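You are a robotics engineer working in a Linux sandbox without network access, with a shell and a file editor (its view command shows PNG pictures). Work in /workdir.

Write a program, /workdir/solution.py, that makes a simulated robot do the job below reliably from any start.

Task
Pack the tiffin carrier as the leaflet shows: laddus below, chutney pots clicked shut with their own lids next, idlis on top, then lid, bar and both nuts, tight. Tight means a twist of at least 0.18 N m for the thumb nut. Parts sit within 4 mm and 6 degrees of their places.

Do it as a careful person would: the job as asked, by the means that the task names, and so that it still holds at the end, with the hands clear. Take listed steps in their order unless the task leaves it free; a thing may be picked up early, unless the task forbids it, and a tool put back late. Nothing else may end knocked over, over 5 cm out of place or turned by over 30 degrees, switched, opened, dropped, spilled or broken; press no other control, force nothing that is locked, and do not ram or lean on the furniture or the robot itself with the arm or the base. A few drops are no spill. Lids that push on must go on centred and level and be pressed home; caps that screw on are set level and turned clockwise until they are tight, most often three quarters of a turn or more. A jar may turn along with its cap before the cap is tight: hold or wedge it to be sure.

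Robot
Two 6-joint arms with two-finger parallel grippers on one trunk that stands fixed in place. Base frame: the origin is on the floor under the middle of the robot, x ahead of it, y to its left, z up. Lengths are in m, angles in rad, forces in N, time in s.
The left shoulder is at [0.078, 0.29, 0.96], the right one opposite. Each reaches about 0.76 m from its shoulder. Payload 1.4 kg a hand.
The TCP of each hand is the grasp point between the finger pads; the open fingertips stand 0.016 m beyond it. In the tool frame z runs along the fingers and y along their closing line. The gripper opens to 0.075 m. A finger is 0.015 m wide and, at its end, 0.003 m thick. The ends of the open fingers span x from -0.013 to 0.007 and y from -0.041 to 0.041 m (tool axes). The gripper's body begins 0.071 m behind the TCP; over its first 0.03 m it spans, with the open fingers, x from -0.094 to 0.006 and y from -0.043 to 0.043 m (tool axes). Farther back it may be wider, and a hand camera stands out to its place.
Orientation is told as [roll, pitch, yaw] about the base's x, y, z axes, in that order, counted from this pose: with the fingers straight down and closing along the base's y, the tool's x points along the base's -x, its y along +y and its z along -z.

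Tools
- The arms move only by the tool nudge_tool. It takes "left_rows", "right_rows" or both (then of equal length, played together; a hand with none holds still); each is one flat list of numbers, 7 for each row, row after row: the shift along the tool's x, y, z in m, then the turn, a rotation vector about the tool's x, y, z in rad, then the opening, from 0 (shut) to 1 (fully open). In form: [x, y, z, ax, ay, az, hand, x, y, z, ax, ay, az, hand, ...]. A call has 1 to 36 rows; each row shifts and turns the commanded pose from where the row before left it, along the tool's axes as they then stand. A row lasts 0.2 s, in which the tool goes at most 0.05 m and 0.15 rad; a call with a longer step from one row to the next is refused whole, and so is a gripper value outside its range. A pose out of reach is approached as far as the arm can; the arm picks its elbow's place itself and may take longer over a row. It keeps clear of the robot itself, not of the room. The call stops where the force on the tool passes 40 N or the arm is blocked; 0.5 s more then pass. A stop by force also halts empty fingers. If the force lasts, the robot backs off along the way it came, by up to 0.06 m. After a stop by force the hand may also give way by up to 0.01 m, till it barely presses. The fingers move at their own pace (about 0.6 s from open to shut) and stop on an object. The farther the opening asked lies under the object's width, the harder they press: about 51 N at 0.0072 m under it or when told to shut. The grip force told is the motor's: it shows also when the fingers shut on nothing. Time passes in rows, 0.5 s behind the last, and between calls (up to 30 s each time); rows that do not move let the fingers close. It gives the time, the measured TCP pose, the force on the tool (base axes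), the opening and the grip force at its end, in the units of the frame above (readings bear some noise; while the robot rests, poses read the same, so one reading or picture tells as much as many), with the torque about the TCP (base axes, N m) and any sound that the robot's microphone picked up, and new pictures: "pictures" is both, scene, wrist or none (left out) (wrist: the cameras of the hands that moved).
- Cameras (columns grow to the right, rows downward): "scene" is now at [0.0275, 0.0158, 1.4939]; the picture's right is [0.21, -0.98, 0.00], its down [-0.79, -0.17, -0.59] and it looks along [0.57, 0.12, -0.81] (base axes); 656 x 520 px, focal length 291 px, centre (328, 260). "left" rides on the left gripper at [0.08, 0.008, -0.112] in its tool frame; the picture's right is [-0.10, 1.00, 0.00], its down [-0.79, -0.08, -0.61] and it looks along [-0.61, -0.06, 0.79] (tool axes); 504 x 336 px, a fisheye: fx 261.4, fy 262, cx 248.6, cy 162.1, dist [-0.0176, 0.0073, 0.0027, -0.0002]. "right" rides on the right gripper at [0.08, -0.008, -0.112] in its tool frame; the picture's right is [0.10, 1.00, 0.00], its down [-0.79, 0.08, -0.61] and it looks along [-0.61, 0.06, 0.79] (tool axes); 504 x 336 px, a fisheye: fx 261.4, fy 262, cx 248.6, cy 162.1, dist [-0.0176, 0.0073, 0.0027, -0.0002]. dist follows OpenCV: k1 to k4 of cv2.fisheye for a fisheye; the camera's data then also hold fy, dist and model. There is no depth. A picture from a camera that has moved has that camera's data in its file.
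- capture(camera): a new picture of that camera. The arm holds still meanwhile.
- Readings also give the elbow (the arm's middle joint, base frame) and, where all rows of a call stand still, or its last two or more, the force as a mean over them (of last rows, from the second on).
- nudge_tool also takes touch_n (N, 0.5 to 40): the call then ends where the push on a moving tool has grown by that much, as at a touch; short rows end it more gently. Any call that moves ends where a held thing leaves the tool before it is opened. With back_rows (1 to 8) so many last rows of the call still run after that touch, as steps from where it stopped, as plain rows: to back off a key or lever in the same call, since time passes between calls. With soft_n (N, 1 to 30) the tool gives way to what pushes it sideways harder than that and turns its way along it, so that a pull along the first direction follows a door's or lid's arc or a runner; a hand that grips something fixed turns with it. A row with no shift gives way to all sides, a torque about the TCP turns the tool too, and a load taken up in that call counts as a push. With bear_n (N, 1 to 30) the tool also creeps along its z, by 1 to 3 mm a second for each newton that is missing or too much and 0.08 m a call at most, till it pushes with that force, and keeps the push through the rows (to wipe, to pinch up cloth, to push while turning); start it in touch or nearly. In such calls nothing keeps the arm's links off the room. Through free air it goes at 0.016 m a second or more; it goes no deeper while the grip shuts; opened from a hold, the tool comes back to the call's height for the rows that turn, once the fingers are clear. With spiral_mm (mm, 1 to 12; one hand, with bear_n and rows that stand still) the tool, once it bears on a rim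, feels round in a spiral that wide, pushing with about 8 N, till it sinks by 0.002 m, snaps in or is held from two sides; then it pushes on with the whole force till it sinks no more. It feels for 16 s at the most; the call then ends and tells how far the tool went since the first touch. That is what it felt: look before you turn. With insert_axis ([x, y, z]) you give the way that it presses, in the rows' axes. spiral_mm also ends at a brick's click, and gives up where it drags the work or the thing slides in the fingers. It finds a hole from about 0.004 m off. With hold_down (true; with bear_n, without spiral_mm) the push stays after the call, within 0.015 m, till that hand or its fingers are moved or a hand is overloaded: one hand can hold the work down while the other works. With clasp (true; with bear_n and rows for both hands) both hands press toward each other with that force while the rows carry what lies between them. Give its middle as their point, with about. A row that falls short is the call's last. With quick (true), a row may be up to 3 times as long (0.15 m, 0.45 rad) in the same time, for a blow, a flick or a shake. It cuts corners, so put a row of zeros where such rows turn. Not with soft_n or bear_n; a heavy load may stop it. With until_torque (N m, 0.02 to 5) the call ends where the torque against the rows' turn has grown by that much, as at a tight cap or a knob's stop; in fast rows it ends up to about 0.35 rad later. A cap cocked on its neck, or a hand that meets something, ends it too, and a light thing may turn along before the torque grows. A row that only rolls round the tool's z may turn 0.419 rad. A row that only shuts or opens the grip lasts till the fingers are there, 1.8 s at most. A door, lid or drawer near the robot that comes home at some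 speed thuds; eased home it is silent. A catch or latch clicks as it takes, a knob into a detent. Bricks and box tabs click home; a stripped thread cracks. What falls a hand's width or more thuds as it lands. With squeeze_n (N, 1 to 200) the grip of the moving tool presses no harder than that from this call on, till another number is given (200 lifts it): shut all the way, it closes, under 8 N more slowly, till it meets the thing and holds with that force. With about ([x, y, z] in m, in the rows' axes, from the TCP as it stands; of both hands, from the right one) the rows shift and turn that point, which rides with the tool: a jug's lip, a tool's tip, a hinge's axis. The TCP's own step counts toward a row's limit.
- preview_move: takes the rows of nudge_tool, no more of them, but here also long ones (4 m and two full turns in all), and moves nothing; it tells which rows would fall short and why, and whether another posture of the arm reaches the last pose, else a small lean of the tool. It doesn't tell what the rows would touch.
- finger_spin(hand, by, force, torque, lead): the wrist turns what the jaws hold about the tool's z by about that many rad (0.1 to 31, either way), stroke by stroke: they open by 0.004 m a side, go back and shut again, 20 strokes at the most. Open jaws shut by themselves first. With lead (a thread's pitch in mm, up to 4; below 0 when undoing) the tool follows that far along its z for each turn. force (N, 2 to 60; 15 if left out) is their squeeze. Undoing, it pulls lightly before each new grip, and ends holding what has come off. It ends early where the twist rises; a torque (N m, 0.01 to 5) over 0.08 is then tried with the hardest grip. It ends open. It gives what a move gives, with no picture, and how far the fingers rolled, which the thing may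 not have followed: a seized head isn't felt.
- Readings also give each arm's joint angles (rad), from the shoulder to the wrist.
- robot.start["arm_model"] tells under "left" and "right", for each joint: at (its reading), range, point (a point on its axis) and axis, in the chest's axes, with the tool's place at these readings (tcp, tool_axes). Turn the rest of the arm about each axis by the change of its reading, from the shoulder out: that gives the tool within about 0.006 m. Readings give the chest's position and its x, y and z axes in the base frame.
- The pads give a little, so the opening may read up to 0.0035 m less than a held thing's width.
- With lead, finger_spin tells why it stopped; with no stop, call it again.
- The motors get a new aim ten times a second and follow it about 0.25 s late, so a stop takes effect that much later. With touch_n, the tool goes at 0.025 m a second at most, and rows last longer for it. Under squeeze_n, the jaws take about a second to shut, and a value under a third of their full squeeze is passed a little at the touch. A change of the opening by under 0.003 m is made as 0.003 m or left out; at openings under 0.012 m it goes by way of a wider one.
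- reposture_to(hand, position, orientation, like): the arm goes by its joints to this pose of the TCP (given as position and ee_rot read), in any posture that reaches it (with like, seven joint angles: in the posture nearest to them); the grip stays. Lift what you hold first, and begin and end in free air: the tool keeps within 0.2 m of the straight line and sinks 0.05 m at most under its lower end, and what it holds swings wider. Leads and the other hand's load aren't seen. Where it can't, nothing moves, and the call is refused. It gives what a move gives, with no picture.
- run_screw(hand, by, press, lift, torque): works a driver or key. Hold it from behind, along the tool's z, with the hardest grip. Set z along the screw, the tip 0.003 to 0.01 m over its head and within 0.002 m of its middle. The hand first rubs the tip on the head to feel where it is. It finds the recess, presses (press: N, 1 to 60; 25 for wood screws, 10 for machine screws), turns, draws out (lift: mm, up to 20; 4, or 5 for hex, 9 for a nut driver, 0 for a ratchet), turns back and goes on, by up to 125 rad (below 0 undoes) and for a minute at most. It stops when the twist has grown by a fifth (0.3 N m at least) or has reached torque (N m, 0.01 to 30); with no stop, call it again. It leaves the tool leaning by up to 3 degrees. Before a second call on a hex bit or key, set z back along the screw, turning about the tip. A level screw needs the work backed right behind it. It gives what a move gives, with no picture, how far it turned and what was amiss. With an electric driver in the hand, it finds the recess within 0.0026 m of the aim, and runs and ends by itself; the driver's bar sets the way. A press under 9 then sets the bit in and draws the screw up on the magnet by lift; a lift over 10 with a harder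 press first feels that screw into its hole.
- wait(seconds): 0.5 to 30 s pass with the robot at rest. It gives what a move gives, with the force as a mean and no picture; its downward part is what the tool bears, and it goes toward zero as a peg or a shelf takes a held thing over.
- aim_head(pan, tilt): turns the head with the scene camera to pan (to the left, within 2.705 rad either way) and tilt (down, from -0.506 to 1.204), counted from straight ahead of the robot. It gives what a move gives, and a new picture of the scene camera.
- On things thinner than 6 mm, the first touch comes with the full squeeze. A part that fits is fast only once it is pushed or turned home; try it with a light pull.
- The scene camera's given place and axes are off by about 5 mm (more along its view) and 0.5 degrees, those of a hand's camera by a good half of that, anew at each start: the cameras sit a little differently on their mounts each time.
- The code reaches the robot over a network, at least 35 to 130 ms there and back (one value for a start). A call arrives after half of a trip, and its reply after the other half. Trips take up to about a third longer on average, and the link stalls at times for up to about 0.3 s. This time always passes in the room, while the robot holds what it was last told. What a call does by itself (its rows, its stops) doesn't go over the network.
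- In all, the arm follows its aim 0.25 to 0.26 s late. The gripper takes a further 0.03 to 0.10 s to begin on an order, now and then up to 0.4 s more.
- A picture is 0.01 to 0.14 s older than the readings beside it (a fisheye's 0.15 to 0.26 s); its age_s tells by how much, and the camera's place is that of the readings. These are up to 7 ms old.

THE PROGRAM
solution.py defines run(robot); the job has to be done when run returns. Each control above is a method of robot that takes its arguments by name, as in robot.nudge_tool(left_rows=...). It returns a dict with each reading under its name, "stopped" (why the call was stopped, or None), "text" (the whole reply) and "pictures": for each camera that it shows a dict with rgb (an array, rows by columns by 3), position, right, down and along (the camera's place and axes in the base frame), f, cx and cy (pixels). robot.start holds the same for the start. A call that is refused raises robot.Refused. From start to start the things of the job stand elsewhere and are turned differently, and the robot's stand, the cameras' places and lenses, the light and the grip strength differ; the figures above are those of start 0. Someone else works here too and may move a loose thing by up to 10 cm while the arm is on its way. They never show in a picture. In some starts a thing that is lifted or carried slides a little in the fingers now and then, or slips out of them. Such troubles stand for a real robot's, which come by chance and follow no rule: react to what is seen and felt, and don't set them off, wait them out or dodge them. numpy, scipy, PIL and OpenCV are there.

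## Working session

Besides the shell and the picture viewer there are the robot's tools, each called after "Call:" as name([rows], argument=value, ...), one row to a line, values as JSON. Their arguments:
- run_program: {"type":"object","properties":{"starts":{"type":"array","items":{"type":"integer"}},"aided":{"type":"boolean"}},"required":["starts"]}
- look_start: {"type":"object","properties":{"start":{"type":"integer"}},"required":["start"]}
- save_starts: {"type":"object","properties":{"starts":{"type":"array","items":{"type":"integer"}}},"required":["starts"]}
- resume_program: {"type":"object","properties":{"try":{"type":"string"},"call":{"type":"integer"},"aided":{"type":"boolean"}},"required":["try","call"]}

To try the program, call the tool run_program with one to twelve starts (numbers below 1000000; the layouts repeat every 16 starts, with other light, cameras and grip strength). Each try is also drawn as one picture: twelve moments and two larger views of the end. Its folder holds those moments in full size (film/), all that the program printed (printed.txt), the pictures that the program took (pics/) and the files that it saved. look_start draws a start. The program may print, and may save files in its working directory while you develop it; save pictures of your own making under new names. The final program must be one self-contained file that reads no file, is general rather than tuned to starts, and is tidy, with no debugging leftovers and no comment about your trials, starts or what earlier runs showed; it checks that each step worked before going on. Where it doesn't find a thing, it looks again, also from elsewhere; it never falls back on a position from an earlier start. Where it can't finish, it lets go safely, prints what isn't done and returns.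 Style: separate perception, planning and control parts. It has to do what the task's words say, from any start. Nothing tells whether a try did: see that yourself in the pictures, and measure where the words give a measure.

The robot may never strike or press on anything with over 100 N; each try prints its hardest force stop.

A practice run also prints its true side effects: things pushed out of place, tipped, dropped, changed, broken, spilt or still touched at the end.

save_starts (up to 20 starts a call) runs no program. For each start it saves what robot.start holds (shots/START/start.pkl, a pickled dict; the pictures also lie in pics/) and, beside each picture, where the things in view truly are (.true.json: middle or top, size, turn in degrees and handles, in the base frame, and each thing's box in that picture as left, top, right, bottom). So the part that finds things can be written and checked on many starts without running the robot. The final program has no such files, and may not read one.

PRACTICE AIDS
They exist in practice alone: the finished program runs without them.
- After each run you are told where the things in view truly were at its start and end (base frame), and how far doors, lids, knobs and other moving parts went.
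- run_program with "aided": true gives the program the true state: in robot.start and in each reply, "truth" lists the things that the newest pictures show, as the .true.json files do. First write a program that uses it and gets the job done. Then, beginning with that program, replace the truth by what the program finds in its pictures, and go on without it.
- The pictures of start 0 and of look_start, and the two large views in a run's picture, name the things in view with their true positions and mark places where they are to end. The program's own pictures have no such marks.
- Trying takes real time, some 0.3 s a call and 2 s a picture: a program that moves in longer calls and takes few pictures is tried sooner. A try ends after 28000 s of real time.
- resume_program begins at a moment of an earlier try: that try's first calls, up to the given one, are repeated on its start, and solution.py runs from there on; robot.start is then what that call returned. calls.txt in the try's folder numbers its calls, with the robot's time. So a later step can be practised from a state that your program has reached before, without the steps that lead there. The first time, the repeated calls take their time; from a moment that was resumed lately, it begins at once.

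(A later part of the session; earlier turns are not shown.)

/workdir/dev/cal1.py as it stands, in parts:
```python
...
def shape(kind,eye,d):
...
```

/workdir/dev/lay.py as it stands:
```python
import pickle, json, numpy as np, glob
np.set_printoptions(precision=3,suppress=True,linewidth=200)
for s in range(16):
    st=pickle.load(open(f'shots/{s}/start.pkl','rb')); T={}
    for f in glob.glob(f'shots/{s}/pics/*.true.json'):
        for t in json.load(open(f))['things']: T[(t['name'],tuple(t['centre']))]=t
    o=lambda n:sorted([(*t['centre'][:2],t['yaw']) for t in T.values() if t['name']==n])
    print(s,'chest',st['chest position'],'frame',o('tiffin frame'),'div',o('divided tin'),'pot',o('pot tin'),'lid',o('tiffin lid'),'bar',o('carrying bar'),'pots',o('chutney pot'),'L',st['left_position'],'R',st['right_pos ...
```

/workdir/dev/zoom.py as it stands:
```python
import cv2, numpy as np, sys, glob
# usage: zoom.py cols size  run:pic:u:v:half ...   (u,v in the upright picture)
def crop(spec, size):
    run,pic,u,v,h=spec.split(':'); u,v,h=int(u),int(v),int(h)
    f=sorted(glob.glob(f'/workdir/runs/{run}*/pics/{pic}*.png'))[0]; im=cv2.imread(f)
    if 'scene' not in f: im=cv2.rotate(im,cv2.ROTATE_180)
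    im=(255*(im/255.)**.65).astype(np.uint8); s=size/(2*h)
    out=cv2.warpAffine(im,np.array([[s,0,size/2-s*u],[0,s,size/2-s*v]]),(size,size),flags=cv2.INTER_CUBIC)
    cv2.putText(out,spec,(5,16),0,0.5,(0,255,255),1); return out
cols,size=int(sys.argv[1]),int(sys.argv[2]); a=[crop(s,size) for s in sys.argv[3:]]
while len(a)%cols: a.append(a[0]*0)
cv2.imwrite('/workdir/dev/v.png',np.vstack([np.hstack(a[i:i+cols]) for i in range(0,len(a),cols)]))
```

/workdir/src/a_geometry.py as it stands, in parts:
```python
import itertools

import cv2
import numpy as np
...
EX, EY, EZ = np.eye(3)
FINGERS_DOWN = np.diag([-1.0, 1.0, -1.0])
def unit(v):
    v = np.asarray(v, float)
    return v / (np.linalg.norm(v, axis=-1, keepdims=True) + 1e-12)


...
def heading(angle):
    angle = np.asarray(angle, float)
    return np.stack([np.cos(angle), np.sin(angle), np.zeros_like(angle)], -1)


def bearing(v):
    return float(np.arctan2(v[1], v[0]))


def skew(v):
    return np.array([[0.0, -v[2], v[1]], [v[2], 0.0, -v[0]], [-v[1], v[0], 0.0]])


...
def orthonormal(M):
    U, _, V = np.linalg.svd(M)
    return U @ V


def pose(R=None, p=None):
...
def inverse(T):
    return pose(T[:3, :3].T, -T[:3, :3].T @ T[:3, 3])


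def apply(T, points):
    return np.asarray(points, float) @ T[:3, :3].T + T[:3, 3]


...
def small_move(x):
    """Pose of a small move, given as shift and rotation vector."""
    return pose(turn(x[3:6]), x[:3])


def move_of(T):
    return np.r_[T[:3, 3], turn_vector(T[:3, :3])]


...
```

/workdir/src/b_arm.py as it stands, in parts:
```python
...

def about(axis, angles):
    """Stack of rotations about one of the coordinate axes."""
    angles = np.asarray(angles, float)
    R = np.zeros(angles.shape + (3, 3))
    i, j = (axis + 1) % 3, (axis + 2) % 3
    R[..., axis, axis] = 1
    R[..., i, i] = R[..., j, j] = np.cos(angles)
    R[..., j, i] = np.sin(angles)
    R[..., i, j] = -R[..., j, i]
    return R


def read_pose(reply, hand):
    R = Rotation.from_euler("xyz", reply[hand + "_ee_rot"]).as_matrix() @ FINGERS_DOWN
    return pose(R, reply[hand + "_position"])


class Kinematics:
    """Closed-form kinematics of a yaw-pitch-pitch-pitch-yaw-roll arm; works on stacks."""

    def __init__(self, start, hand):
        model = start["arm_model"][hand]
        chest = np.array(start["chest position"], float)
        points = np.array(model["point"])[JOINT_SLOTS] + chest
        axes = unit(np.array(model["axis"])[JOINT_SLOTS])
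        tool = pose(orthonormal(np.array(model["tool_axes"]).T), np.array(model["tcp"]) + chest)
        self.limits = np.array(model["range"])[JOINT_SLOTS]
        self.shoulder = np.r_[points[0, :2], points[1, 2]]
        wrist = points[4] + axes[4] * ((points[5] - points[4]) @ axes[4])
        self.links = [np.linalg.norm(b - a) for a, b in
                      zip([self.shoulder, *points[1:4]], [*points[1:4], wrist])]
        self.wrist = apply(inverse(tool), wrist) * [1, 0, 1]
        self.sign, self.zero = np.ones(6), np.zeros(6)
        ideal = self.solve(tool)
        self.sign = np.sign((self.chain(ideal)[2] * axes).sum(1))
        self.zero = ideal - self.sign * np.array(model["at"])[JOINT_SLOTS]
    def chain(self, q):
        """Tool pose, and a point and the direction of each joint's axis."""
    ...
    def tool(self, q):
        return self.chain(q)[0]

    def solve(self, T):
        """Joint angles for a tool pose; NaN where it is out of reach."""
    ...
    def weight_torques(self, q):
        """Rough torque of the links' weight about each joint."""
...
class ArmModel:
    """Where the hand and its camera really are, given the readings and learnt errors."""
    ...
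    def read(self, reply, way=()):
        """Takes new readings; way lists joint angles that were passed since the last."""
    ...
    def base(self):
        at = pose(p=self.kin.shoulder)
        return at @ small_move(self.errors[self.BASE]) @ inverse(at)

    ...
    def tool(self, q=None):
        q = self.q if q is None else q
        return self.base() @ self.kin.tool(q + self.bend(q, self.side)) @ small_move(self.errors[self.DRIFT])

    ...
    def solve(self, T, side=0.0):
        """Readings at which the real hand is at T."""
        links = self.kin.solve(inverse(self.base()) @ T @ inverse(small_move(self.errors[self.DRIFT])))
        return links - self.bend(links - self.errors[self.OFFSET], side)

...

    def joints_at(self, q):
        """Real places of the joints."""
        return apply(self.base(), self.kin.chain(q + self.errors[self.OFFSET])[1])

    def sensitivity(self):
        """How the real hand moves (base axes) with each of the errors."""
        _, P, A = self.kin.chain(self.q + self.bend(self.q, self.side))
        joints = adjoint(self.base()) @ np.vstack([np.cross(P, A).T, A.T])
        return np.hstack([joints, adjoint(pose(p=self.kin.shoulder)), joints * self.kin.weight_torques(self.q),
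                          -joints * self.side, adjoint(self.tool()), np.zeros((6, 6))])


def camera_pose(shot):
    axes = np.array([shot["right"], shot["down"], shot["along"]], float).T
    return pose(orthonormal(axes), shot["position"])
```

```bash
cd /workdir && grep -h ">>" runs/00*/printed.txt | cut -c1-420 | sed 's/[-0-9.]\+/#/g' | sort | uniq -c | sort -rn | head -12; python3 - <<'EOF'
import pickle
L=pickle.load(open('/workdir/runs/005_start1/log.pkl','rb'))
print(L[20][2]['text']); print({k:v for k,v in L[20][2].items() if k not in('text','pictures','truth')})
for e in L:
    if e[0]=='capture': print(e[2]['text']); print({k:v for k,v in list(e[2]['pictures'].values())[0].items() if k!='rgb'}); break
for e in L:
    if e[0]=='aim_head': print(e[2]['text'][-400:]); print({k:v for k,v in list(e[2]['pictures'].values())[0].items() if k!='rgb'})
print(L[0][2]['pictures']['scene']['position'], L[0][2]['head pan, tilt'])
EOF
cat runs/005_start1/calls.txt | head -20; ls runs/005_start1
```

```text
    127    >> ['left_mean force: [#, #, #]', 'right_mean force: [#, #, #]']
clock: 35.5
left_position: [0.2197, 0.4019, 0.9697]
left_ee_rot: [0.014, 0.0, 0.297]
left_ft_force: [-2.3, -2.7, -1.8]
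left_mean force: [-2.19, -2.54, -2.14]
left_torque: [0.04, -0.1, 0.06]
left_grip_width: 0.075
left_grasp_force: 0.1
left_joint angles: [-0.508, -0.154, 0.0, 2.009, 1.285, 1.583, -0.211]
left_elbow: [0.0419, 0.29, 1.2211]
right_position: [0.3831, -0.2088, 0.8749]
right_ee_rot: [-0.113, -0.244, 1.578]
right_ft_force: [5.2, 1.6, 2.2]
right_mean force: [4.34, 0.57, 1.35]
right_torque: [0.04, 0.08, -0.05]
right_grip_width: 0.075
right_grasp_force: 0.1
right_joint angles: [0.298, 0.204, 0.0, 2.014, 0.742, 1.372, -1.246]
right_elbow: [0.13, -0.278, 1.2191]
right joints allow a turn about the tool's z of: [3.491, -0.698]
chest position: [-0.0, -0.0001, 0.9601]
chest axes: [[1.0, 0.0, 0.0], [0.0, 1.0, 0.0], [0.0, 0.0, 1.0]]
head pan, tilt: [0.152, 1.0]
{'stopped': None, 'clock': 35.5, 'left_position': [0.2197, 0.4019, 0.9697], 'left_ee_rot': [0.014, 0.0, 0.297], 'left_ft_force': [-2.3, -2.7, -1.8], 'left_mean force': [-2.19, -2.54, -2.14], 'left_torque': [0.04, -0.1, 0.06], 'left_grip_width': 0.075, 'left_grasp_force': 0.1, 'left_joint angles': [-0.508, -0.154, 0.0, 2.009, 1.285, 1.583, -0.211], 'left_elbow': [0.0419, 0.29, 1.2211], 'right_position': [0.3831, -0.2088, 0.8749], 'right_ee_rot': [-0.113, -0.244, 1.578], 'right_ft_force': [5.2, 1.6, 2.2], 'right_mean force': [4.34, 0.57, 1.35], 'right_torque': [0.04, 0.08, -0.05], 'right_grip_width': 0.075, 'right_grasp_force': 0.1, 'right_joint angles': [0.298, 0.204, 0.0, 2.014, 0.742, 1.372, -1.246], 'right_elbow': [0.13, -0.278, 1.2191], "right joints allow a turn about the tool's z of": [3.491, -0.698], 'chest position': [-0.0, -0.0001, 0.9601], 'chest axes': [[1.0, 0.0, 0.0], [0.0, 1.0, 0.0], [0.0, 0.0, 1.0]], 'head pan, tilt': [0.152, 1.0]}
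taken
{'position': array([ 0.287 , -0.1399,  1.0597]), 'right': array([0.861 , 0.4604, 0.2163]), 'down': array([ 0.2864, -0.7901,  0.5419]), 'along': array([ 0.4204, -0.4047, -0.8121]), 'f': 261.4, 'cx': 248.6, 'cy': 162.1, 'fy': 262.0, 'dist': array([-0.0176,  0.0073,  0.0027, -0.0002]), 'model': 'fisheye', 'age_s': 0.178}
.2485, 0.9704]
right_ee_rot: [0.005, 0.002, 0.003]
right_ft_force: [5.0, 3.5, 2.7]
right_torque: [0.08, 0.16, -0.11]
right_grip_width: 0.075
right_grasp_force: 0.1
right_joint angles: [0.244, -0.237, 0.0, 2.072, 1.307, 1.566, 0.241]
right_elbow: [0.019, -0.31, 1.217]
chest position: [-0.0, -0.0001, 0.9601]
chest axes: [[1.0, 0.0, 0.0], [0.0, 1.0, 0.0], [0.0, 0.0, 1.0]]
head pan, tilt: [0.152, 1.0]
{'position': array([0.0247, 0.0108, 1.4897]), 'right': array([ 0.1505, -0.9886,  0.    ]), 'down': array([-0.8321, -0.1267, -0.54  ]), 'along': array([ 0.5338,  0.0813, -0.8417]), 'f': 300.8, 'cx': 328.0, 'cy': 260.0, 'age_s': 0.032}
955]
right_ee_rot: [0.014, -1.098, 1.489]
right_ft_force: [-3.6, -2.5, -4.1]
right_torque: [0.13, -0.01, 0.08]
right_grip_width: 0.0748
right_grasp_force: 0.1
right_joint angles: [0.473, -0.466, 0.0, 2.409, 0.414, 0.702, -0.644]
right_elbow: [-0.0278, -0.345, 1.1959]
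chest position: [-0.0, -0.0001, 0.9601]
chest axes: [[1.0, 0.0, 0.0], [0.0, 1.0, 0.0], [0.0, 0.0, 1.0]]
head pan, tilt: [0.298, 1.0]
{'position': array([0.0224, 0.0211, 1.4898]), 'right': array([ 0.294 , -0.9558,  0.    ]), 'down': array([-0.8045, -0.2474, -0.54  ]), 'along': array([ 0.5161,  0.1587, -0.8417]), 'f': 300.8, 'cx': 328.0, 'cy': 260.0, 'age_s': 0.014}
[0.0172 0.0183 1.4839] [0.283, 1.086]
1 0.8 s reposture_to
2 1.6 s reposture_to
3 4.4 s nudge_tool
4 8.0 s nudge_tool
5 9.1 s aim_head
6 13.1 s nudge_tool
7 14.5 s nudge_tool
8 15.9 s nudge_tool
9 17.3 s nudge_tool
10 18.7 s nudge_tool
11 18.7 s capture
12 20.9 s nudge_tool
13 22.3 s nudge_tool
14 23.7 s nudge_tool
15 25.1 s nudge_tool
16 26.4 s nudge_tool
17 26.5 s capture
18 32.7 s nudge_tool
19 34.1 s nudge_tool
20 35.5 s nudge_tool
calls.txt
film
film.png
log.pkl
pics
printed.txt
solution.py
```

```bash
cd /workdir && cat > dev/stiff.py <<'EOF'
import pickle,sys
exec(open('src/a_geometry.py').read()); exec(open('src/b_arm.py').read())
np.set_printoptions(precision=3,suppress=True,linewidth=200)
L=pickle.load(open('runs/005_start1/log.pkl','rb')); st=L[0][2]
for h in ('right','left'):
    m=ArmModel(st,h); D=[]
    for n,kw,r,qc in L[3:]:
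        if n=='nudge_tool' and h+'_rows' in kw and h+'_mean force' in r:
            m.read(r); T,P,A=m.kin.chain(m.q); J=np.vstack([np.cross(A,T[:3,3]-P).T,A.T])
            D.append((qc[h]-m.q,np.r_[r[h+'_ft_force'],r[h+'_torque']],J,m.kin.weight_torques(m.q)))
    for name,f in (('pos',lambda J:np.linalg.pinv(J[:3].T)),('full',lambda J:np.linalg.inv(J.T)[:3]),('damp',lambda J:(np.linalg.inv(J@J.T+1e-3*np.eye(6))@J)[:3]),('arm3',lambda J:np.c_[np.linalg.inv(J[:3,:3].T),np.zeros((3,3))])):
        X=np.vstack([np.c_[-f(J)*l,f(J)[:,1:4]*g[1:4]] for l,w,J,g in D]); y=np.concatenate([w[:3] for l,w,J,g in D])
        c=np.linalg.lstsq(X,y,rcond=None)[0]; print(h,name,c,'res',np.std(X@c-y),y.std())
    for name,f in (('full',lambda J:np.linalg.inv(J.T)[3:]),('rot',lambda J:np.linalg.pinv(J[3:].T)),('wr',lambda J:np.c_[np.zeros((3,3)),np.linalg.inv(J[3:,3:].T)])):
        X=np.vstack([-f(J)*l for l,w,J,g in D]); y=np.concatenate([w[3:] for l,w,J,g in D])
        c=np.linalg.lstsq(X,y,rcond=None)[0]; print(h,'torque',name,c,'res',np.std(X@c-y),y.std())
EOF
python3 dev/stiff.py
```

```text
right pos [ 48.233  29.74  165.086   4.04  -10.563 112.962  -0.005   0.055  -0.308] res 1.7314774920211513 3.4990986639497748
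right full [37.742 46.386 44.122  4.162 10.484  6.363 -0.01   0.026  0.284] res 0.89728154920058 3.4990986639497748
right damp [38.587 47.932 46.176  4.743 12.906  6.75  -0.011  0.027  0.28 ] res 0.8921875435284636 3.4990986639497748
right arm3 [44.583 16.2   51.537 -0.     0.     0.     0.016  0.051  0.   ] res 2.4253471467167413 3.4990986639497748
right torque full [-6.121  0.141  0.192  4.092  5.396  4.15 ] res 0.048035629405891185 0.10134946225127486
right torque rot [-1.671  0.563  0.094 16.391  6.577  9.875] res 0.03957103777565725 0.10134946225127486
right torque wr [ 0.     0.    -0.     4.977  6.256  4.704] res 0.04328325913947362 0.10134946225127486
left pos [ 56.818  26.019 182.027   0.647  -1.687  -8.826   0.004  -0.074  -0.702] res 1.709519746046014 4.149042727612667
left full [53.182 44.238 38.578  4.568 -9.742  4.524  0.012 -0.006 -0.036] res 1.0274071771864273 4.149042727612667
left damp [ 54.577  45.909  41.335   5.085 -10.04    4.77    0.012  -0.006  -0.036] res 1.0085801569451989 4.149042727612667
left arm3 [44.019  2.845 80.144  0.     0.     0.     0.023 -0.031  0.   ] res 2.3258890813177144 4.149042727612667
left torque full [ 4.58  -0.242 -0.446  4.77   5.763  5.591] res 0.03794169276490404 0.09621944761203649
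left torque rot [-0.696 -1.049  0.843 19.026  6.332 12.493] res 0.0277582513702984 0.09621944761203649
left torque wr [ 0.     0.    -0.     5.989  6.296  6.491] res 0.029670420101625246 0.09621944761203649
```

```bash
cd /workdir && rm dev/c1.pkl dev/mont0.png dev/mont1.png; df -h . | tail -1; python3 dev/zoom.py 3 480 004:016:85:302:40 004:017:410:325:40 004:013:400:225:40 004:012:130:300:40 004:023:300:270:100 004:016:185:275:110
```

```text
/dev/vda        252G  1.7G   80G   3% /
```

View /workdir/dev/v.png

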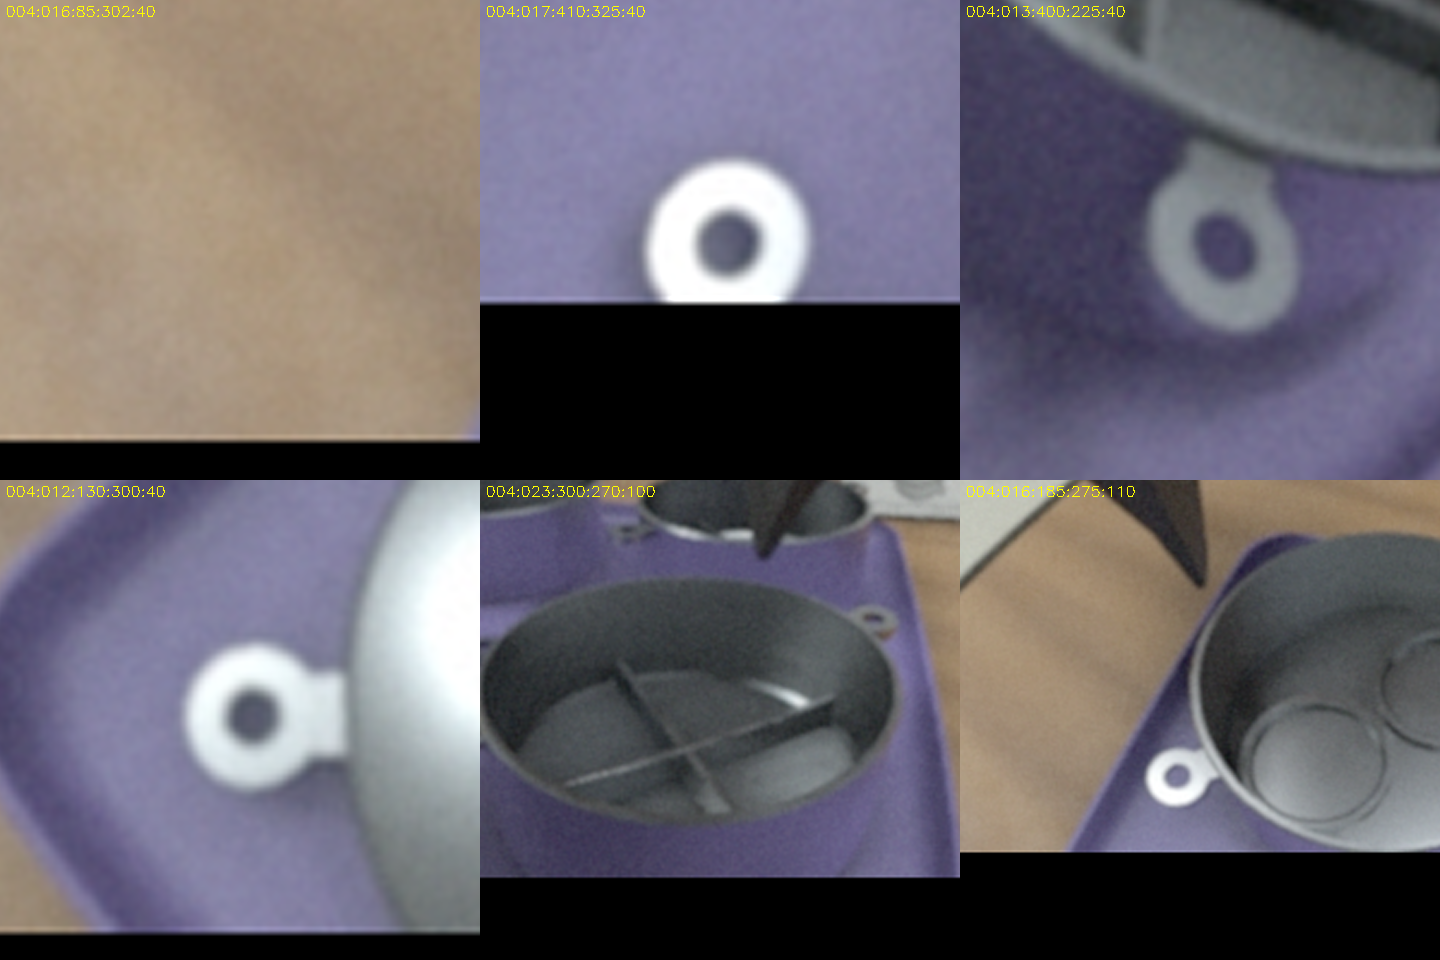

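```bash
cd /workdir
python3 - <<'EOF'
s=open('src/a_geometry.py').read()
s=s.rstrip('\n')+'''


def about(axis, angles):
    """Stack of rotations about one of the coordinate axes."""
    angles = np.asarray(angles, float)
    R = np.zeros(angles.shape + (3, 3))
    i, j = (axis + 1) % 3, (axis + 2) % 3
    R[..., axis, axis] = 1
    R[..., i, i] = R[..., j, j] = np.cos(angles)
    R[..., j, i] = np.sin(angles)
    R[..., i, j] = -R[..., j, i]
    return R


def hand_pose(c):
    """Hand poses from rows of x, y, z, roll, pitch, yaw; at zero angles the fingers point down."""
    c = np.asarray(c, float)
    T = np.zeros(c.shape[:-1] + (4, 4))
    T[..., :3, :3] = about(2, c[..., 5]) @ about(1, c[..., 4]) @ about(0, c[..., 3]) @ FINGERS_DOWN
    T[..., :3, 3] = c[..., :3]
    T[..., 3, 3] = 1
    return T


def hand_coordinates(T):
    return np.r_[T[:3, 3], Rotation.from_matrix(T[:3, :3] @ FINGERS_DOWN).as_euler("xyz")]


def grid(*axes):
    """All combinations of the given values, one in each row."""
    return np.stack(np.meshgrid(*axes, indexing="ij"), -1).reshape(-1, len(axes)).astype(float)


'''
s=s.replace('import itertools\n\n','')
open('src/a_geometry.py','w').write(s)
s=open('src/b_arm.py').read()
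i=s.index('def about'); j=s.index('def read_pose')
s=s[:i]+s[j:]
s=s.replace('''    R = Rotation.from_euler("xyz", reply[hand + "_ee_rot"]).as_matrix() @ FINGERS_DOWN
    return pose(R, reply[hand + "_position"])
''','''    return hand_pose([*reply[hand + "_position"], *reply[hand + "_ee_rot"]])


def camera_pose(shot):
    axes = np.array([shot["right"], shot["down"], shot["along"]], float).T
    return pose(orthonormal(axes), shot["position"])


def finger_spheres():
    """Spheres (x, y, z, radius) that fill the finger on the tool's +y side when it is shut."""
    spheres = []
    for z in (14.5, 11, 7, 3, -2, -7, -12, -18, -25, -33, -42, -54):
        r = np.interp(z, (-65, -50, -12, 16), (11, 10.5, 3, 1.5))
        back = np.interp(z, (-45, -32, 16), (-88, -55, -8)) + 1.2 * r
        count = int((7.5 - r - back) / max(5, 1.3 * r)) + 2
        spheres += [(x, r, z, r) for x in np.linspace(back, 7.5 - r, count)]
    spheres += [(x, 17, -60, 5) for x in np.linspace(-84, 4, 12)]
    return np.array(spheres) / 1000


FINGER = finger_spheres()
PALM = np.vstack([grid(np.linspace(-78, -10, 5), np.linspace(-29, 29, 4), [-82], [17]),
                  grid(np.linspace(-88, 0, 12), [-39, 39], [-72, -94], [6]),
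                  grid([-88, 0], np.linspace(-32, 32, 9), [-72, -94], [6]),
                  grid([-44], [0], [-110, -130, -150], [31])]) / 1000
CAMERA_BOOM = np.vstack([grid(np.linspace(-10, 65, 7), [0], [-126], [10]), [[85, 0, -122, 23]]]) / 1000


def hand_spheres(opening):
    """The gripper and its camera, in the tool frame."""
    finger = FINGER + [0, opening / 2, 0, 0]
    return np.vstack([finger, finger * [1, -1, 1, 1], PALM, CAMERA_BOOM])


def carried(T, spheres):
    """Spheres after a move by a pose, or by each of a stack of poses."""
    centres = spheres[:, :3] @ np.swapaxes(T[..., :3, :3], -1, -2) + T[..., None, :3, 3]
    return np.concatenate([centres, np.broadcast_to(spheres[:, 3:], centres.shape[:-1] + (1,))], -1)
''')
i=s.index('\n\ndef camera_pose(shot):\n    axes = np.array([shot["right"], shot["down"], shot["along"]], float).T\n    return pose(orthonormal(axes), shot["position"])', s.index('def sensitivity'))
s=s[:i]+'\n\n'
s=s.replace('''    def joints_at(self, q):
        """Real places of the joints."""
        return apply(self.base(), self.kin.chain(q + self.errors[self.OFFSET])[1])
''','''    def link_spheres(self, q):
        """Spheres that fill the arm from its shoulder to its wrist."""
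        P = apply(self.base(), self.kin.chain(q + self.errors[self.OFFSET])[1])
        ahead = unit(np.cross(P[..., 4, :] - P[..., 3, :], np.cross(P[..., 2, :] - P[..., 1, :],
                                                                    P[..., 3, :] - P[..., 2, :])))
        centres = [P[..., j, :] + t * (P[..., j + 1, :] - P[..., j, :]) for j in (1, 2) for t in np.arange(6) / 6]
        centres += [P[..., 3, :], P[..., 4, :], P[..., 4, :] + 0.045 * ahead]
        radii = np.array([0.055] * 7 + [0.045] * 6 + [0.038, 0.032])
        centres = np.stack(centres, -2)
        return np.concatenate([centres, np.broadcast_to(radii[:, None], centres.shape[:-1] + (1,))], -1)

    def spheres(self):
        return np.vstack([carried(self.tool(), hand_spheres(self.opening)), self.link_spheres(self.q)])
''')
open('src/b_arm.py','w').write(s)
EOF
cat > src/c_parts.py <<'EOF'
# =====================================================================================
# The parts. Each has its origin in the middle of its underside and its x along the
# line of the rods. An outline is a list of edges: points, directions along the edge,
# outward directions, and the shade in which the part stands out from what lies behind.
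# Its bulk is a list of upright cans: x, y, inner radius, outer radius, bottom, top.
# =====================================================================================

TABLE_Z = 0.74
TRAY_HALF_X, TRAY_HALF_Y, TRAY_RIM, TRAY_FLOOR = 0.160, 0.155, 0.0146, 0.004
ROD_X, ROD_R, ROD_TOP, THREAD_START = 0.0685, 0.0025, 0.181, 0.163
PLATE_R, PLATE_H, LUG_X, LUG_Y, LUG_H = 0.060, 0.004, 0.079, 0.010, 0.005
TIN_R, TIN_H, TIN_WALL, TIN_FLOOR, DIVIDER_H = 0.0586, 0.048, 0.002, 0.002, 0.014
EAR_R, HOLE_R, EAR_H, TIN_EAR_Z, LID_EAR_Z = 0.0088, 0.0035, 0.003, 0.0446, 0.0061
LID_R, LID_EDGE, KNOB_R, KNOB_TOP = 0.0586, 0.0037, 0.0169, 0.0185
LADDU_R, LADDU_CUP = 0.0172, 0.002
IDLI_R, IDLI_H, IDLI_ROUND = 0.0192, 0.023, 0.010
POT_R, POT_FOOT, POT_H, SEAT_X, SEAT_R, SEAT_H = 0.0216, 0.0205, 0.0266, 0.026, 0.023, 0.005
CAP_R, CAP_H = 0.0245, 0.0093
BAR_X, BAR_Y, BAR_TOP, BAR_HOLE_R = 0.0795, 0.011, 0.016, 0.0035
HANDLE_X, HANDLE_R, HANDLE_Z, STAY_X = 0.021, 0.007, 0.048, 0.024
NUT_R, NUT_H, BORE_R = 0.011, 0.013, 0.0025


def ring(centre, radius, shade, count, arc=(0.0, 2 * np.pi), out=1):
    a = arc[0] + (arc[1] - arc[0]) * (np.arange(count) + 0.5) / count
    return centre + radius * heading(a), heading(a + np.pi / 2), out * heading(a), shade


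def line(a, b, out, shade, count):
    a, b = np.asarray(a, float), np.asarray(b, float)
    t = (np.arange(count)[:, None] + 0.5) / count
    return a + t * (b - a), np.tile(unit(b - a), (count, 1)), np.tile(unit(out), (count, 1)), shade


def cylinder_sides(eye, a, b, radius, shade, count):
    """The two straight edges of a cylinder's silhouette."""
    axis = unit(b - a)
    toward = eye - a - axis * ((eye - a) @ axis)
    cosine = min(radius / np.linalg.norm(toward), 1.0)
    outs = [cosine * unit(toward) + s * np.sqrt(1 - cosine ** 2) * np.cross(axis, unit(toward)) for s in (1, -1)]
    return [line(a + radius * out, b + radius * out, out, shade, count) for out in outs]


def rounded(eye, centre, radius, corner, shade, count):
    """Silhouette of a disc whose edge is rounded with the radius corner; a ball if both are equal."""
    view = unit(eye - centre)
    u = unit(np.cross(view, EX + 0.01 * EY))
    a = 2 * np.pi * np.arange(count)[:, None] / count
    out = np.cos(a) * u + np.sin(a) * np.cross(view, u)
    for _ in range(3):
        points = centre + (radius - corner) * unit(out * [1, 1, 0]) + corner * out
        rays = unit(eye - points)
        out = unit(out - rays * (out * rays).sum(1, keepdims=True))
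    return points, np.cross(rays, out), out, shade


def upright_outline(eye, foot, top, height, shade):
    """Silhouette of a squat upright cylinder or cone."""
    a = bearing(eye)
    return [ring(EZ * height, top, shade, 22, (a + 1.7, a + 2 * np.pi - 1.7)),
            ring(EZ * 0.0, foot, shade, 18, (a - 1.35, a + 1.35))]


def ear_edges(z):
    edges = []
    for a in (0.0, np.pi):
        centre = ROD_X * heading(a) + EZ * z
        edges += [ring(centre, EAR_R, "steel", 18, (a - 2.2, a + 2.2)), ring(centre, HOLE_R, "steel", 10, out=-1)]
    return edges


def rim_edges(radius, z):
    return [ring(EZ * z, radius, "steel", 36, (a + 0.2, a + np.pi - 0.2)) for a in (0.0, np.pi)]


class Part:
    name = ""
    period = None       # turn after which the part looks the same; None if it is round
    radius = 0.0
    height = 0.0
    colour = "grey"

    def __repr__(self):
        return self.name

    def outline(self, eye):
        raise NotImplementedError

    def cans(self):
        return [(0, 0, 0, self.radius, 0, self.height)]


class Tray(Part):
    name, period, radius, height, colour = "tray", np.pi, 0.22, TRAY_RIM, "purple"

    def outline(self, eye):
        x, y, z, c = TRAY_HALF_X, TRAY_HALF_Y, TRAY_RIM, 0.025
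        return ([line((s * x, c - y, z), (s * x, y - c, z), s * EX, "purple", 24) for s in (1, -1)]
                + [line((c - x, s * y, z), (x - c, s * y, z), s * EY, "purple", 24) for s in (1, -1)])

    def cans(self):
        return []


class Frame(Part):
    name, period, radius, height = "frame", np.pi, PLATE_R, PLATE_H

    def outline(self, eye):
        edges = [ring(EZ * PLATE_H, PLATE_R, "steel", 30, (a + 0.3, a + np.pi - 0.3)) for a in (0.0, np.pi)]
        for s in (1, -1):
            edges.append(line((s * LUG_X, -LUG_Y, LUG_H), (s * LUG_X, LUG_Y, LUG_H), s * EX, "steel", 5))
            edges += [line((s * (PLATE_R + 0.003), t * LUG_Y, LUG_H), (s * LUG_X, t * LUG_Y, LUG_H), t * EY, "steel", 5)
                      for t in (1, -1)]
            foot, far = s * ROD_X * EX, bearing(s * ROD_X * EX - eye)
            edges += cylinder_sides(eye, foot + EZ * THREAD_START, foot + EZ * (ROD_TOP - 0.001), ROD_R, "steel", 8)
            edges.append(ring(foot + EZ * ROD_TOP, ROD_R, "steel", 4, (far - 0.8, far + 0.8)))
        return edges

    def cans(self):
        return [(0, 0, 0, PLATE_R, 0, PLATE_H)] + [(s * ROD_X, 0, 0, ROD_R, 0, ROD_TOP) for s in (1, -1)]


class Tin(Part):
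    name, period, radius, height = "tin", np.pi, TIN_R, TIN_H

    def outline(self, eye):
        return rim_edges(TIN_R, TIN_H) + ear_edges(TIN_EAR_Z)

    def cans(self):
        return ([(0, 0, TIN_R - TIN_WALL, TIN_R, 0, TIN_H), (0, 0, 0, TIN_R, 0, TIN_FLOOR)]
                + [(s * ROD_X, 0, HOLE_R, EAR_R, TIN_EAR_Z - EAR_H, TIN_EAR_Z) for s in (1, -1)])


class Lid(Part):
    name, period, radius, height = "lid", np.pi, LID_R, KNOB_TOP

    def outline(self, eye):
        return rim_edges(LID_R, LID_EDGE) + ear_edges(LID_EAR_Z)

    def cans(self):
        return ([(0, 0, 0, LID_R, 0, LID_EDGE), (0, 0, 0, KNOB_R, 0, KNOB_TOP)]
                + [(s * ROD_X, 0, HOLE_R, EAR_R, LID_EAR_Z - EAR_H, LID_EAR_Z) for s in (1, -1)])


class Laddu(Part):
    name, radius, height, colour = "laddu", LADDU_R, 2 * LADDU_R, "orange"

    def outline(self, eye):
        return [rounded(eye, EZ * LADDU_R, LADDU_R, LADDU_R, "orange", 32)]

    def cans(self):
        return [(0, 0, 0, LADDU_R * r, 0, LADDU_R * (1 + h)) for r, h in ((1, 0.4), (0.85, 0.75), (0.55, 1))]


class Idli(Part):
    name, radius, height, colour = "idli", IDLI_R, IDLI_H, "white"

    def outline(self, eye):
        return [rounded(eye, EZ * IDLI_H / 2, IDLI_R, IDLI_ROUND, "pale", 32)]

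    def cans(self):
        return [(0, 0, 0, IDLI_R, 0, 0.7 * IDLI_H), (0, 0, 0, 0.75 * IDLI_R, 0, IDLI_H)]


class Pot(Part):
    radius, height = POT_R, POT_H

    def __init__(self, colour):
        self.name, self.colour = colour + " pot", colour

    def outline(self, eye):
        return upright_outline(eye, POT_FOOT, POT_R, POT_H, self.colour)


class Cap(Part):
    radius, height = CAP_R, CAP_H

    def __init__(self, colour):
        self.name, self.colour = colour + " pot lid", colour

    def outline(self, eye):
        return upright_outline(eye, CAP_R, CAP_R, CAP_H, self.colour)


class Bar(Part):
    name, period, radius, height = "bar", np.pi, BAR_X, BAR_TOP

    def outline(self, eye):
        x, y, z = BAR_X, BAR_Y, BAR_TOP
        edges = [line((-x, s * y, z), (x, s * y, z), s * EY, "steel", 24) for s in (1, -1)]
        edges += [line((s * x, -y, z), (s * x, y, z), s * EX, "steel", 8) for s in (1, -1)]
        return edges

    def cans(self):
        return ([(x, 0, 0, BAR_Y, 0, BAR_TOP) for x in np.linspace(-ROD_X, ROD_X, 9)]
                + [(x, 0, 0, HANDLE_R, HANDLE_Z - HANDLE_R, HANDLE_Z + HANDLE_R) for x in np.linspace(-0.018, 0.018, 5)])


class Nut(Part):
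    name, radius, height, colour = "nut", NUT_R, NUT_H, "black"

    def outline(self, eye):
        return upright_outline(eye, NUT_R, NUT_R, NUT_H, "dark")


EOF
cat > src/d_picture.py <<'EOF'
# =====================================================================================
# Perception 1: single pictures. Finds the edges of a part and fits its pose to them.
# =====================================================================================

SHADES = {"orange": (0.7, 0.0, -0.7), "pale": (0.0, 0.7, -0.7), "green": (-0.5, 0.8, -0.3),
          "red": (0.8, -0.4, -0.4), "purple": (-0.5, -0.3, 0.8), "dark": (-0.4, -0.3, -0.7)}
SHADE_ROW = {name: i for i, name in enumerate([*SHADES, "steel"])}
LEAST_CONTRAST = 1.5
PIXEL_NOISE = 0.5


def joined(edges):
    points, along, out = (np.vstack([edge[i] for edge in edges]) for i in range(3))
    return points, along, out, np.concatenate([np.full(len(edge[0]), SHADE_ROW[edge[3]]) for edge in edges])


def hidden(points, eye, cans, margin):
    """Which points cannot be seen from the eye because a can, grown by the margin, is in the way."""
    if len(cans) == 0:
        return np.zeros(len(points), bool)
    d = (eye - points)[:, None]
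    o = points[:, None, :2] - cans[:, :2]
    a, b, c = (d[..., :2] ** 2).sum(-1) + 1e-12, (o * d[..., :2]).sum(-1), (o ** 2).sum(-1)

    def crossing(radius):
        root = np.sqrt(np.maximum(b * b - a * (c - np.maximum(radius, 0) ** 2), 0))
        return (-b - root) / a, (-b + root) / a

    rise = np.maximum(d[..., 2], 1e-6)
    first, last = crossing(cans[:, 3] + margin)
    first = np.maximum(np.maximum(first, (cans[:, 4] - margin - points[:, 2:]) / rise), 0)
    last = np.minimum(np.minimum(last, (cans[:, 5] + margin - points[:, 2:]) / rise), 1)
    bore_first, bore_last = crossing(np.where(cans[:, 2] > 0, cans[:, 2] - margin, 0))
    return ((first < last) & ~((first >= bore_first) & (last <= bore_last))).any(1)


class Picture:
    def __init__(self, camera, shot):
        self.camera = camera
        self.stated = camera_pose(shot)
        self.focal = np.array([shot["f"], shot.get("fy", shot["f"])], float)
        self.centre = np.array([shot["cx"], shot["cy"]], float)
        self.fisheye = shot.get("dist")
        self.rgb = cv2.GaussianBlur(np.asarray(shot["rgb"], np.float32)[..., :3], (0, 0), 0.7)
        chroma = np.linalg.norm(self.rgb - self.rgb.mean(2, keepdims=True), axis=2)
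        self.shades = np.vstack([self.rgb @ np.float32(v) for v in SHADES.values()] + [-chroma])
        self.free = np.zeros(self.rgb.shape[:2], np.uint8)
        self.free[3:-3, 3:-3] = 1
        if self.fisheye is not None:
            v, u = np.indices(self.free.shape)
            self.free[np.hypot(u - self.centre[0], v - self.centre[1]) > self.focal[0]] = 0

    def lens(self, angle):
        square, k = np.minimum(angle ** 2, 2.5), self.fisheye
        return 1 + square * (k[0] + square * (k[1] + square * (k[2] + square * k[3])))

    def pixel(self, points):
        """Pixels of points that are given in the camera's frame."""
        if self.fisheye is None:
            return points[..., :2] / np.maximum(points[..., 2:], 1e-3) * self.focal + self.centre
        r = np.hypot(points[..., 0], points[..., 1]) + 1e-12
        angle = np.arctan2(r, points[..., 2])
        return points[..., :2] * (angle * self.lens(angle) / r)[..., None] * self.focal + self.centre

    def ray(self, pixels):
        m = (np.asarray(pixels, float) - self.centre) / self.focal
        if self.fisheye is None:
            return unit(np.concatenate([m, np.ones_like(m[..., :1])], -1))
        angle = r = np.linalg.norm(m, axis=-1) + 1e-12
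        for _ in range(4):
            angle = r / self.lens(angle)
        return np.concatenate([m * (np.sin(angle) / r)[..., None], np.cos(angle)[..., None]], -1)

    def cover(self, spheres, margin):
        """Marks what lies behind these spheres (camera's frame) as out of sight."""
        distance = np.linalg.norm(spheres[:, :3], axis=1)
        near = (spheres[:, 2] > 0.25 * distance) & (distance > 1.3 * spheres[:, 3])
        sizes = self.focal[0] * spheres[:, 3] / (distance if self.fisheye is not None else np.abs(spheres[:, 2]) + 1e-6)
        for at, size in zip(self.pixel(spheres[near, :3]), sizes[near]):
            cv2.circle(self.free, (int(round(at[0])), int(round(at[1]))), int(1.05 * size + margin), 0, -1)

    def is_free(self, pixels):
        u, v = (np.clip(np.round(pixels[..., i]), 0, self.free.shape[1 - i] - 1).astype(int) for i in (0, 1))
        return self.free[v, u] > 0

    def shade_at(self, pixels, rows):
        rows_each = self.free.shape[0]
        v = np.clip(pixels[..., 1], 0, rows_each - 1) + rows * rows_each
        return cv2.remap(self.shades, np.float32(pixels[..., 0]), np.float32(v), cv2.INTER_LINEAR,
                         borderMode=cv2.BORDER_REPLICATE)

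    def project_edges(self, points, along, out):
        """Pixels, tangents and outward normals of edge points given in the camera's frame."""
        at = self.pixel(points)
        tangent = unit(self.pixel(points + 1e-4 * along) - at)
        normal = tangent[..., ::-1] * [1, -1]
        normal *= np.sign((normal * (self.pixel(points + 1e-4 * out) - at)).sum(-1, keepdims=True) + 1e-15)
        return at, tangent, normal

    def seek_edges(self, at, tangent, normal, rows, reach):
        """How far outward the best edge lies from each pixel, within reach; NaN where there is none."""
        steps = np.arange(-reach - 1.5, reach + 1.6, 0.5)
        scan = at[:, None] + steps[:, None] * normal[:, None]
        profile = sum(self.shade_at(scan + k * tangent[:, None], rows[:, None]) for k in (-1.2, 0.0, 1.2)) / 3
        fall, steps = (profile[:, :-4] - profile[:, 4:]) / 2, steps[3:-3]
        before, middle, after = fall[:, :-2], fall[:, 1:-1], fall[:, 2:]
        peak = (middle >= before) & (middle > after) & (middle > LEAST_CONTRAST) & self.is_free(scan[:, 3:-3])
        score = np.where(peak, middle, 0) * np.exp(-0.5 * (steps / reach) ** 2)
        best = np.arange(len(at)), score.argmax(1)
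        fine = 0.25 * (before - after)[best] / np.minimum((before - 2 * middle + after)[best], -1e-6)
        return np.where(score[best] > 0, steps[best[1]] + fine, np.nan)


class Sighting:
    """The pose of a part in the camera's frame, fitted to its edges in one picture."""

    def __init__(self, picture, part, guess, doubt, shown):
        self.pose, self.support, self.share = guess, 0, 0.0
        self.expected = 0
        reach = None
        while reach != 2.0:
            R = self.pose[:3, :3]
            points, along, out, rows = (a[shown] for a in joined(part.outline(inverse(self.pose)[:3, 3])))
            seen = apply(self.pose, points)
            at, tangent, normal = picture.project_edges(seen, along @ R.T, out @ R.T)
            scale = picture.focal[0] / np.linalg.norm(seen, axis=1)
            if reach is None:
                reach = self.first_reach(points, scale, doubt)
            else:
                reach = max(0.6 * reach, 2.0)
            free = picture.is_free(at)
            offset = picture.seek_edges(at, tangent, normal, rows, reach)
            found = free & ~np.isnan(offset)
            self.expected = int(free.sum())
            if found.sum() < 6:
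                return
            edge = at[found] + offset[found, None] * normal[found]
            planes = unit(np.cross(picture.ray(edge), along[found] @ R.T))
            planes *= (np.sign((planes * (out[found] @ R.T)).sum(1)) * scale[found])[:, None]
            spacing = np.median(np.linalg.norm(np.diff(at, axis=0), axis=1))
            for width in (reach / 2, reach / 3, max(reach / 5, 0.6)):
                miss = (planes * apply(self.pose, points[found])).sum(1)
                local = planes @ self.pose[:3, :3]
                J = np.c_[local, np.cross(points[found], local)]
                weight = min(spacing / 3, 1.0) / (1 + (miss / (2 * width)) ** 2) ** 2 / max(width * 0.8, PIXEL_NOISE) ** 2
                H, slope = self.information(J, miss, weight, normal[found])
                moved = move_of(inverse(guess) @ self.pose)
                step = doubt @ np.linalg.solve(np.eye(6) + H @ doubt, H @ moved - slope) - moved
                self.pose = guess @ small_move(moved + step)
        values, axes = np.linalg.eigh(H)
        sure = values > 1e-9 * values[-1]
        self.rows = (axes[:, sure] * np.sqrt(values[sure])).T
        self.rest = -(axes[:, sure] / np.sqrt(values[sure])).T @ (slope + H @ step)
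        self.support = int((np.abs(miss + J @ step) < 0.8).sum())
        self.share = self.support / self.expected

    @staticmethod
    def first_reach(points, scale, doubt):
        spread = [np.trace(G @ doubt @ G.T) for G in (np.c_[np.eye(3), -skew(p)] for p in points[::7])]
        return float(np.clip(2.0 * np.sqrt(max(spread)) * np.median(scale), 3.5, 40.0))

    @staticmethod
    def information(J, miss, weight, normals):
        """Normal equations, less what a common bias of the edges or of the shape could explain."""
        bias = np.c_[0.25 * np.ones(len(J)), 0.12 * normals, J * np.r_[[0.00012] * 3, [0.002] * 3]]
        A = np.c_[J, miss]
        cross = A.T @ (bias * weight[:, None])
        M = A.T @ (A * weight[:, None]) - cross @ np.linalg.solve(np.eye(9) + bias.T @ (bias * weight[:, None]), cross.T)
        return M[:6, :6], M[:6, 6]


EOF
```

```text
(no output)
```

```bash
cd /workdir && python3 - <<'EOF'
import cv2,numpy as np
a=[]
for s in range(16):
    im=cv2.imread(f'shots/{s}/pics/000_right.png'); im=cv2.rotate(im,cv2.ROTATE_180); a.append(cv2.resize(im,(378,252),interpolation=cv2.INTER_AREA))
cv2.imwrite('dev/v.png',np.vstack([np.hstack(a[i:i+4]) for i in range(0,16,4)]))
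EOF
```

```text
(no output)
```

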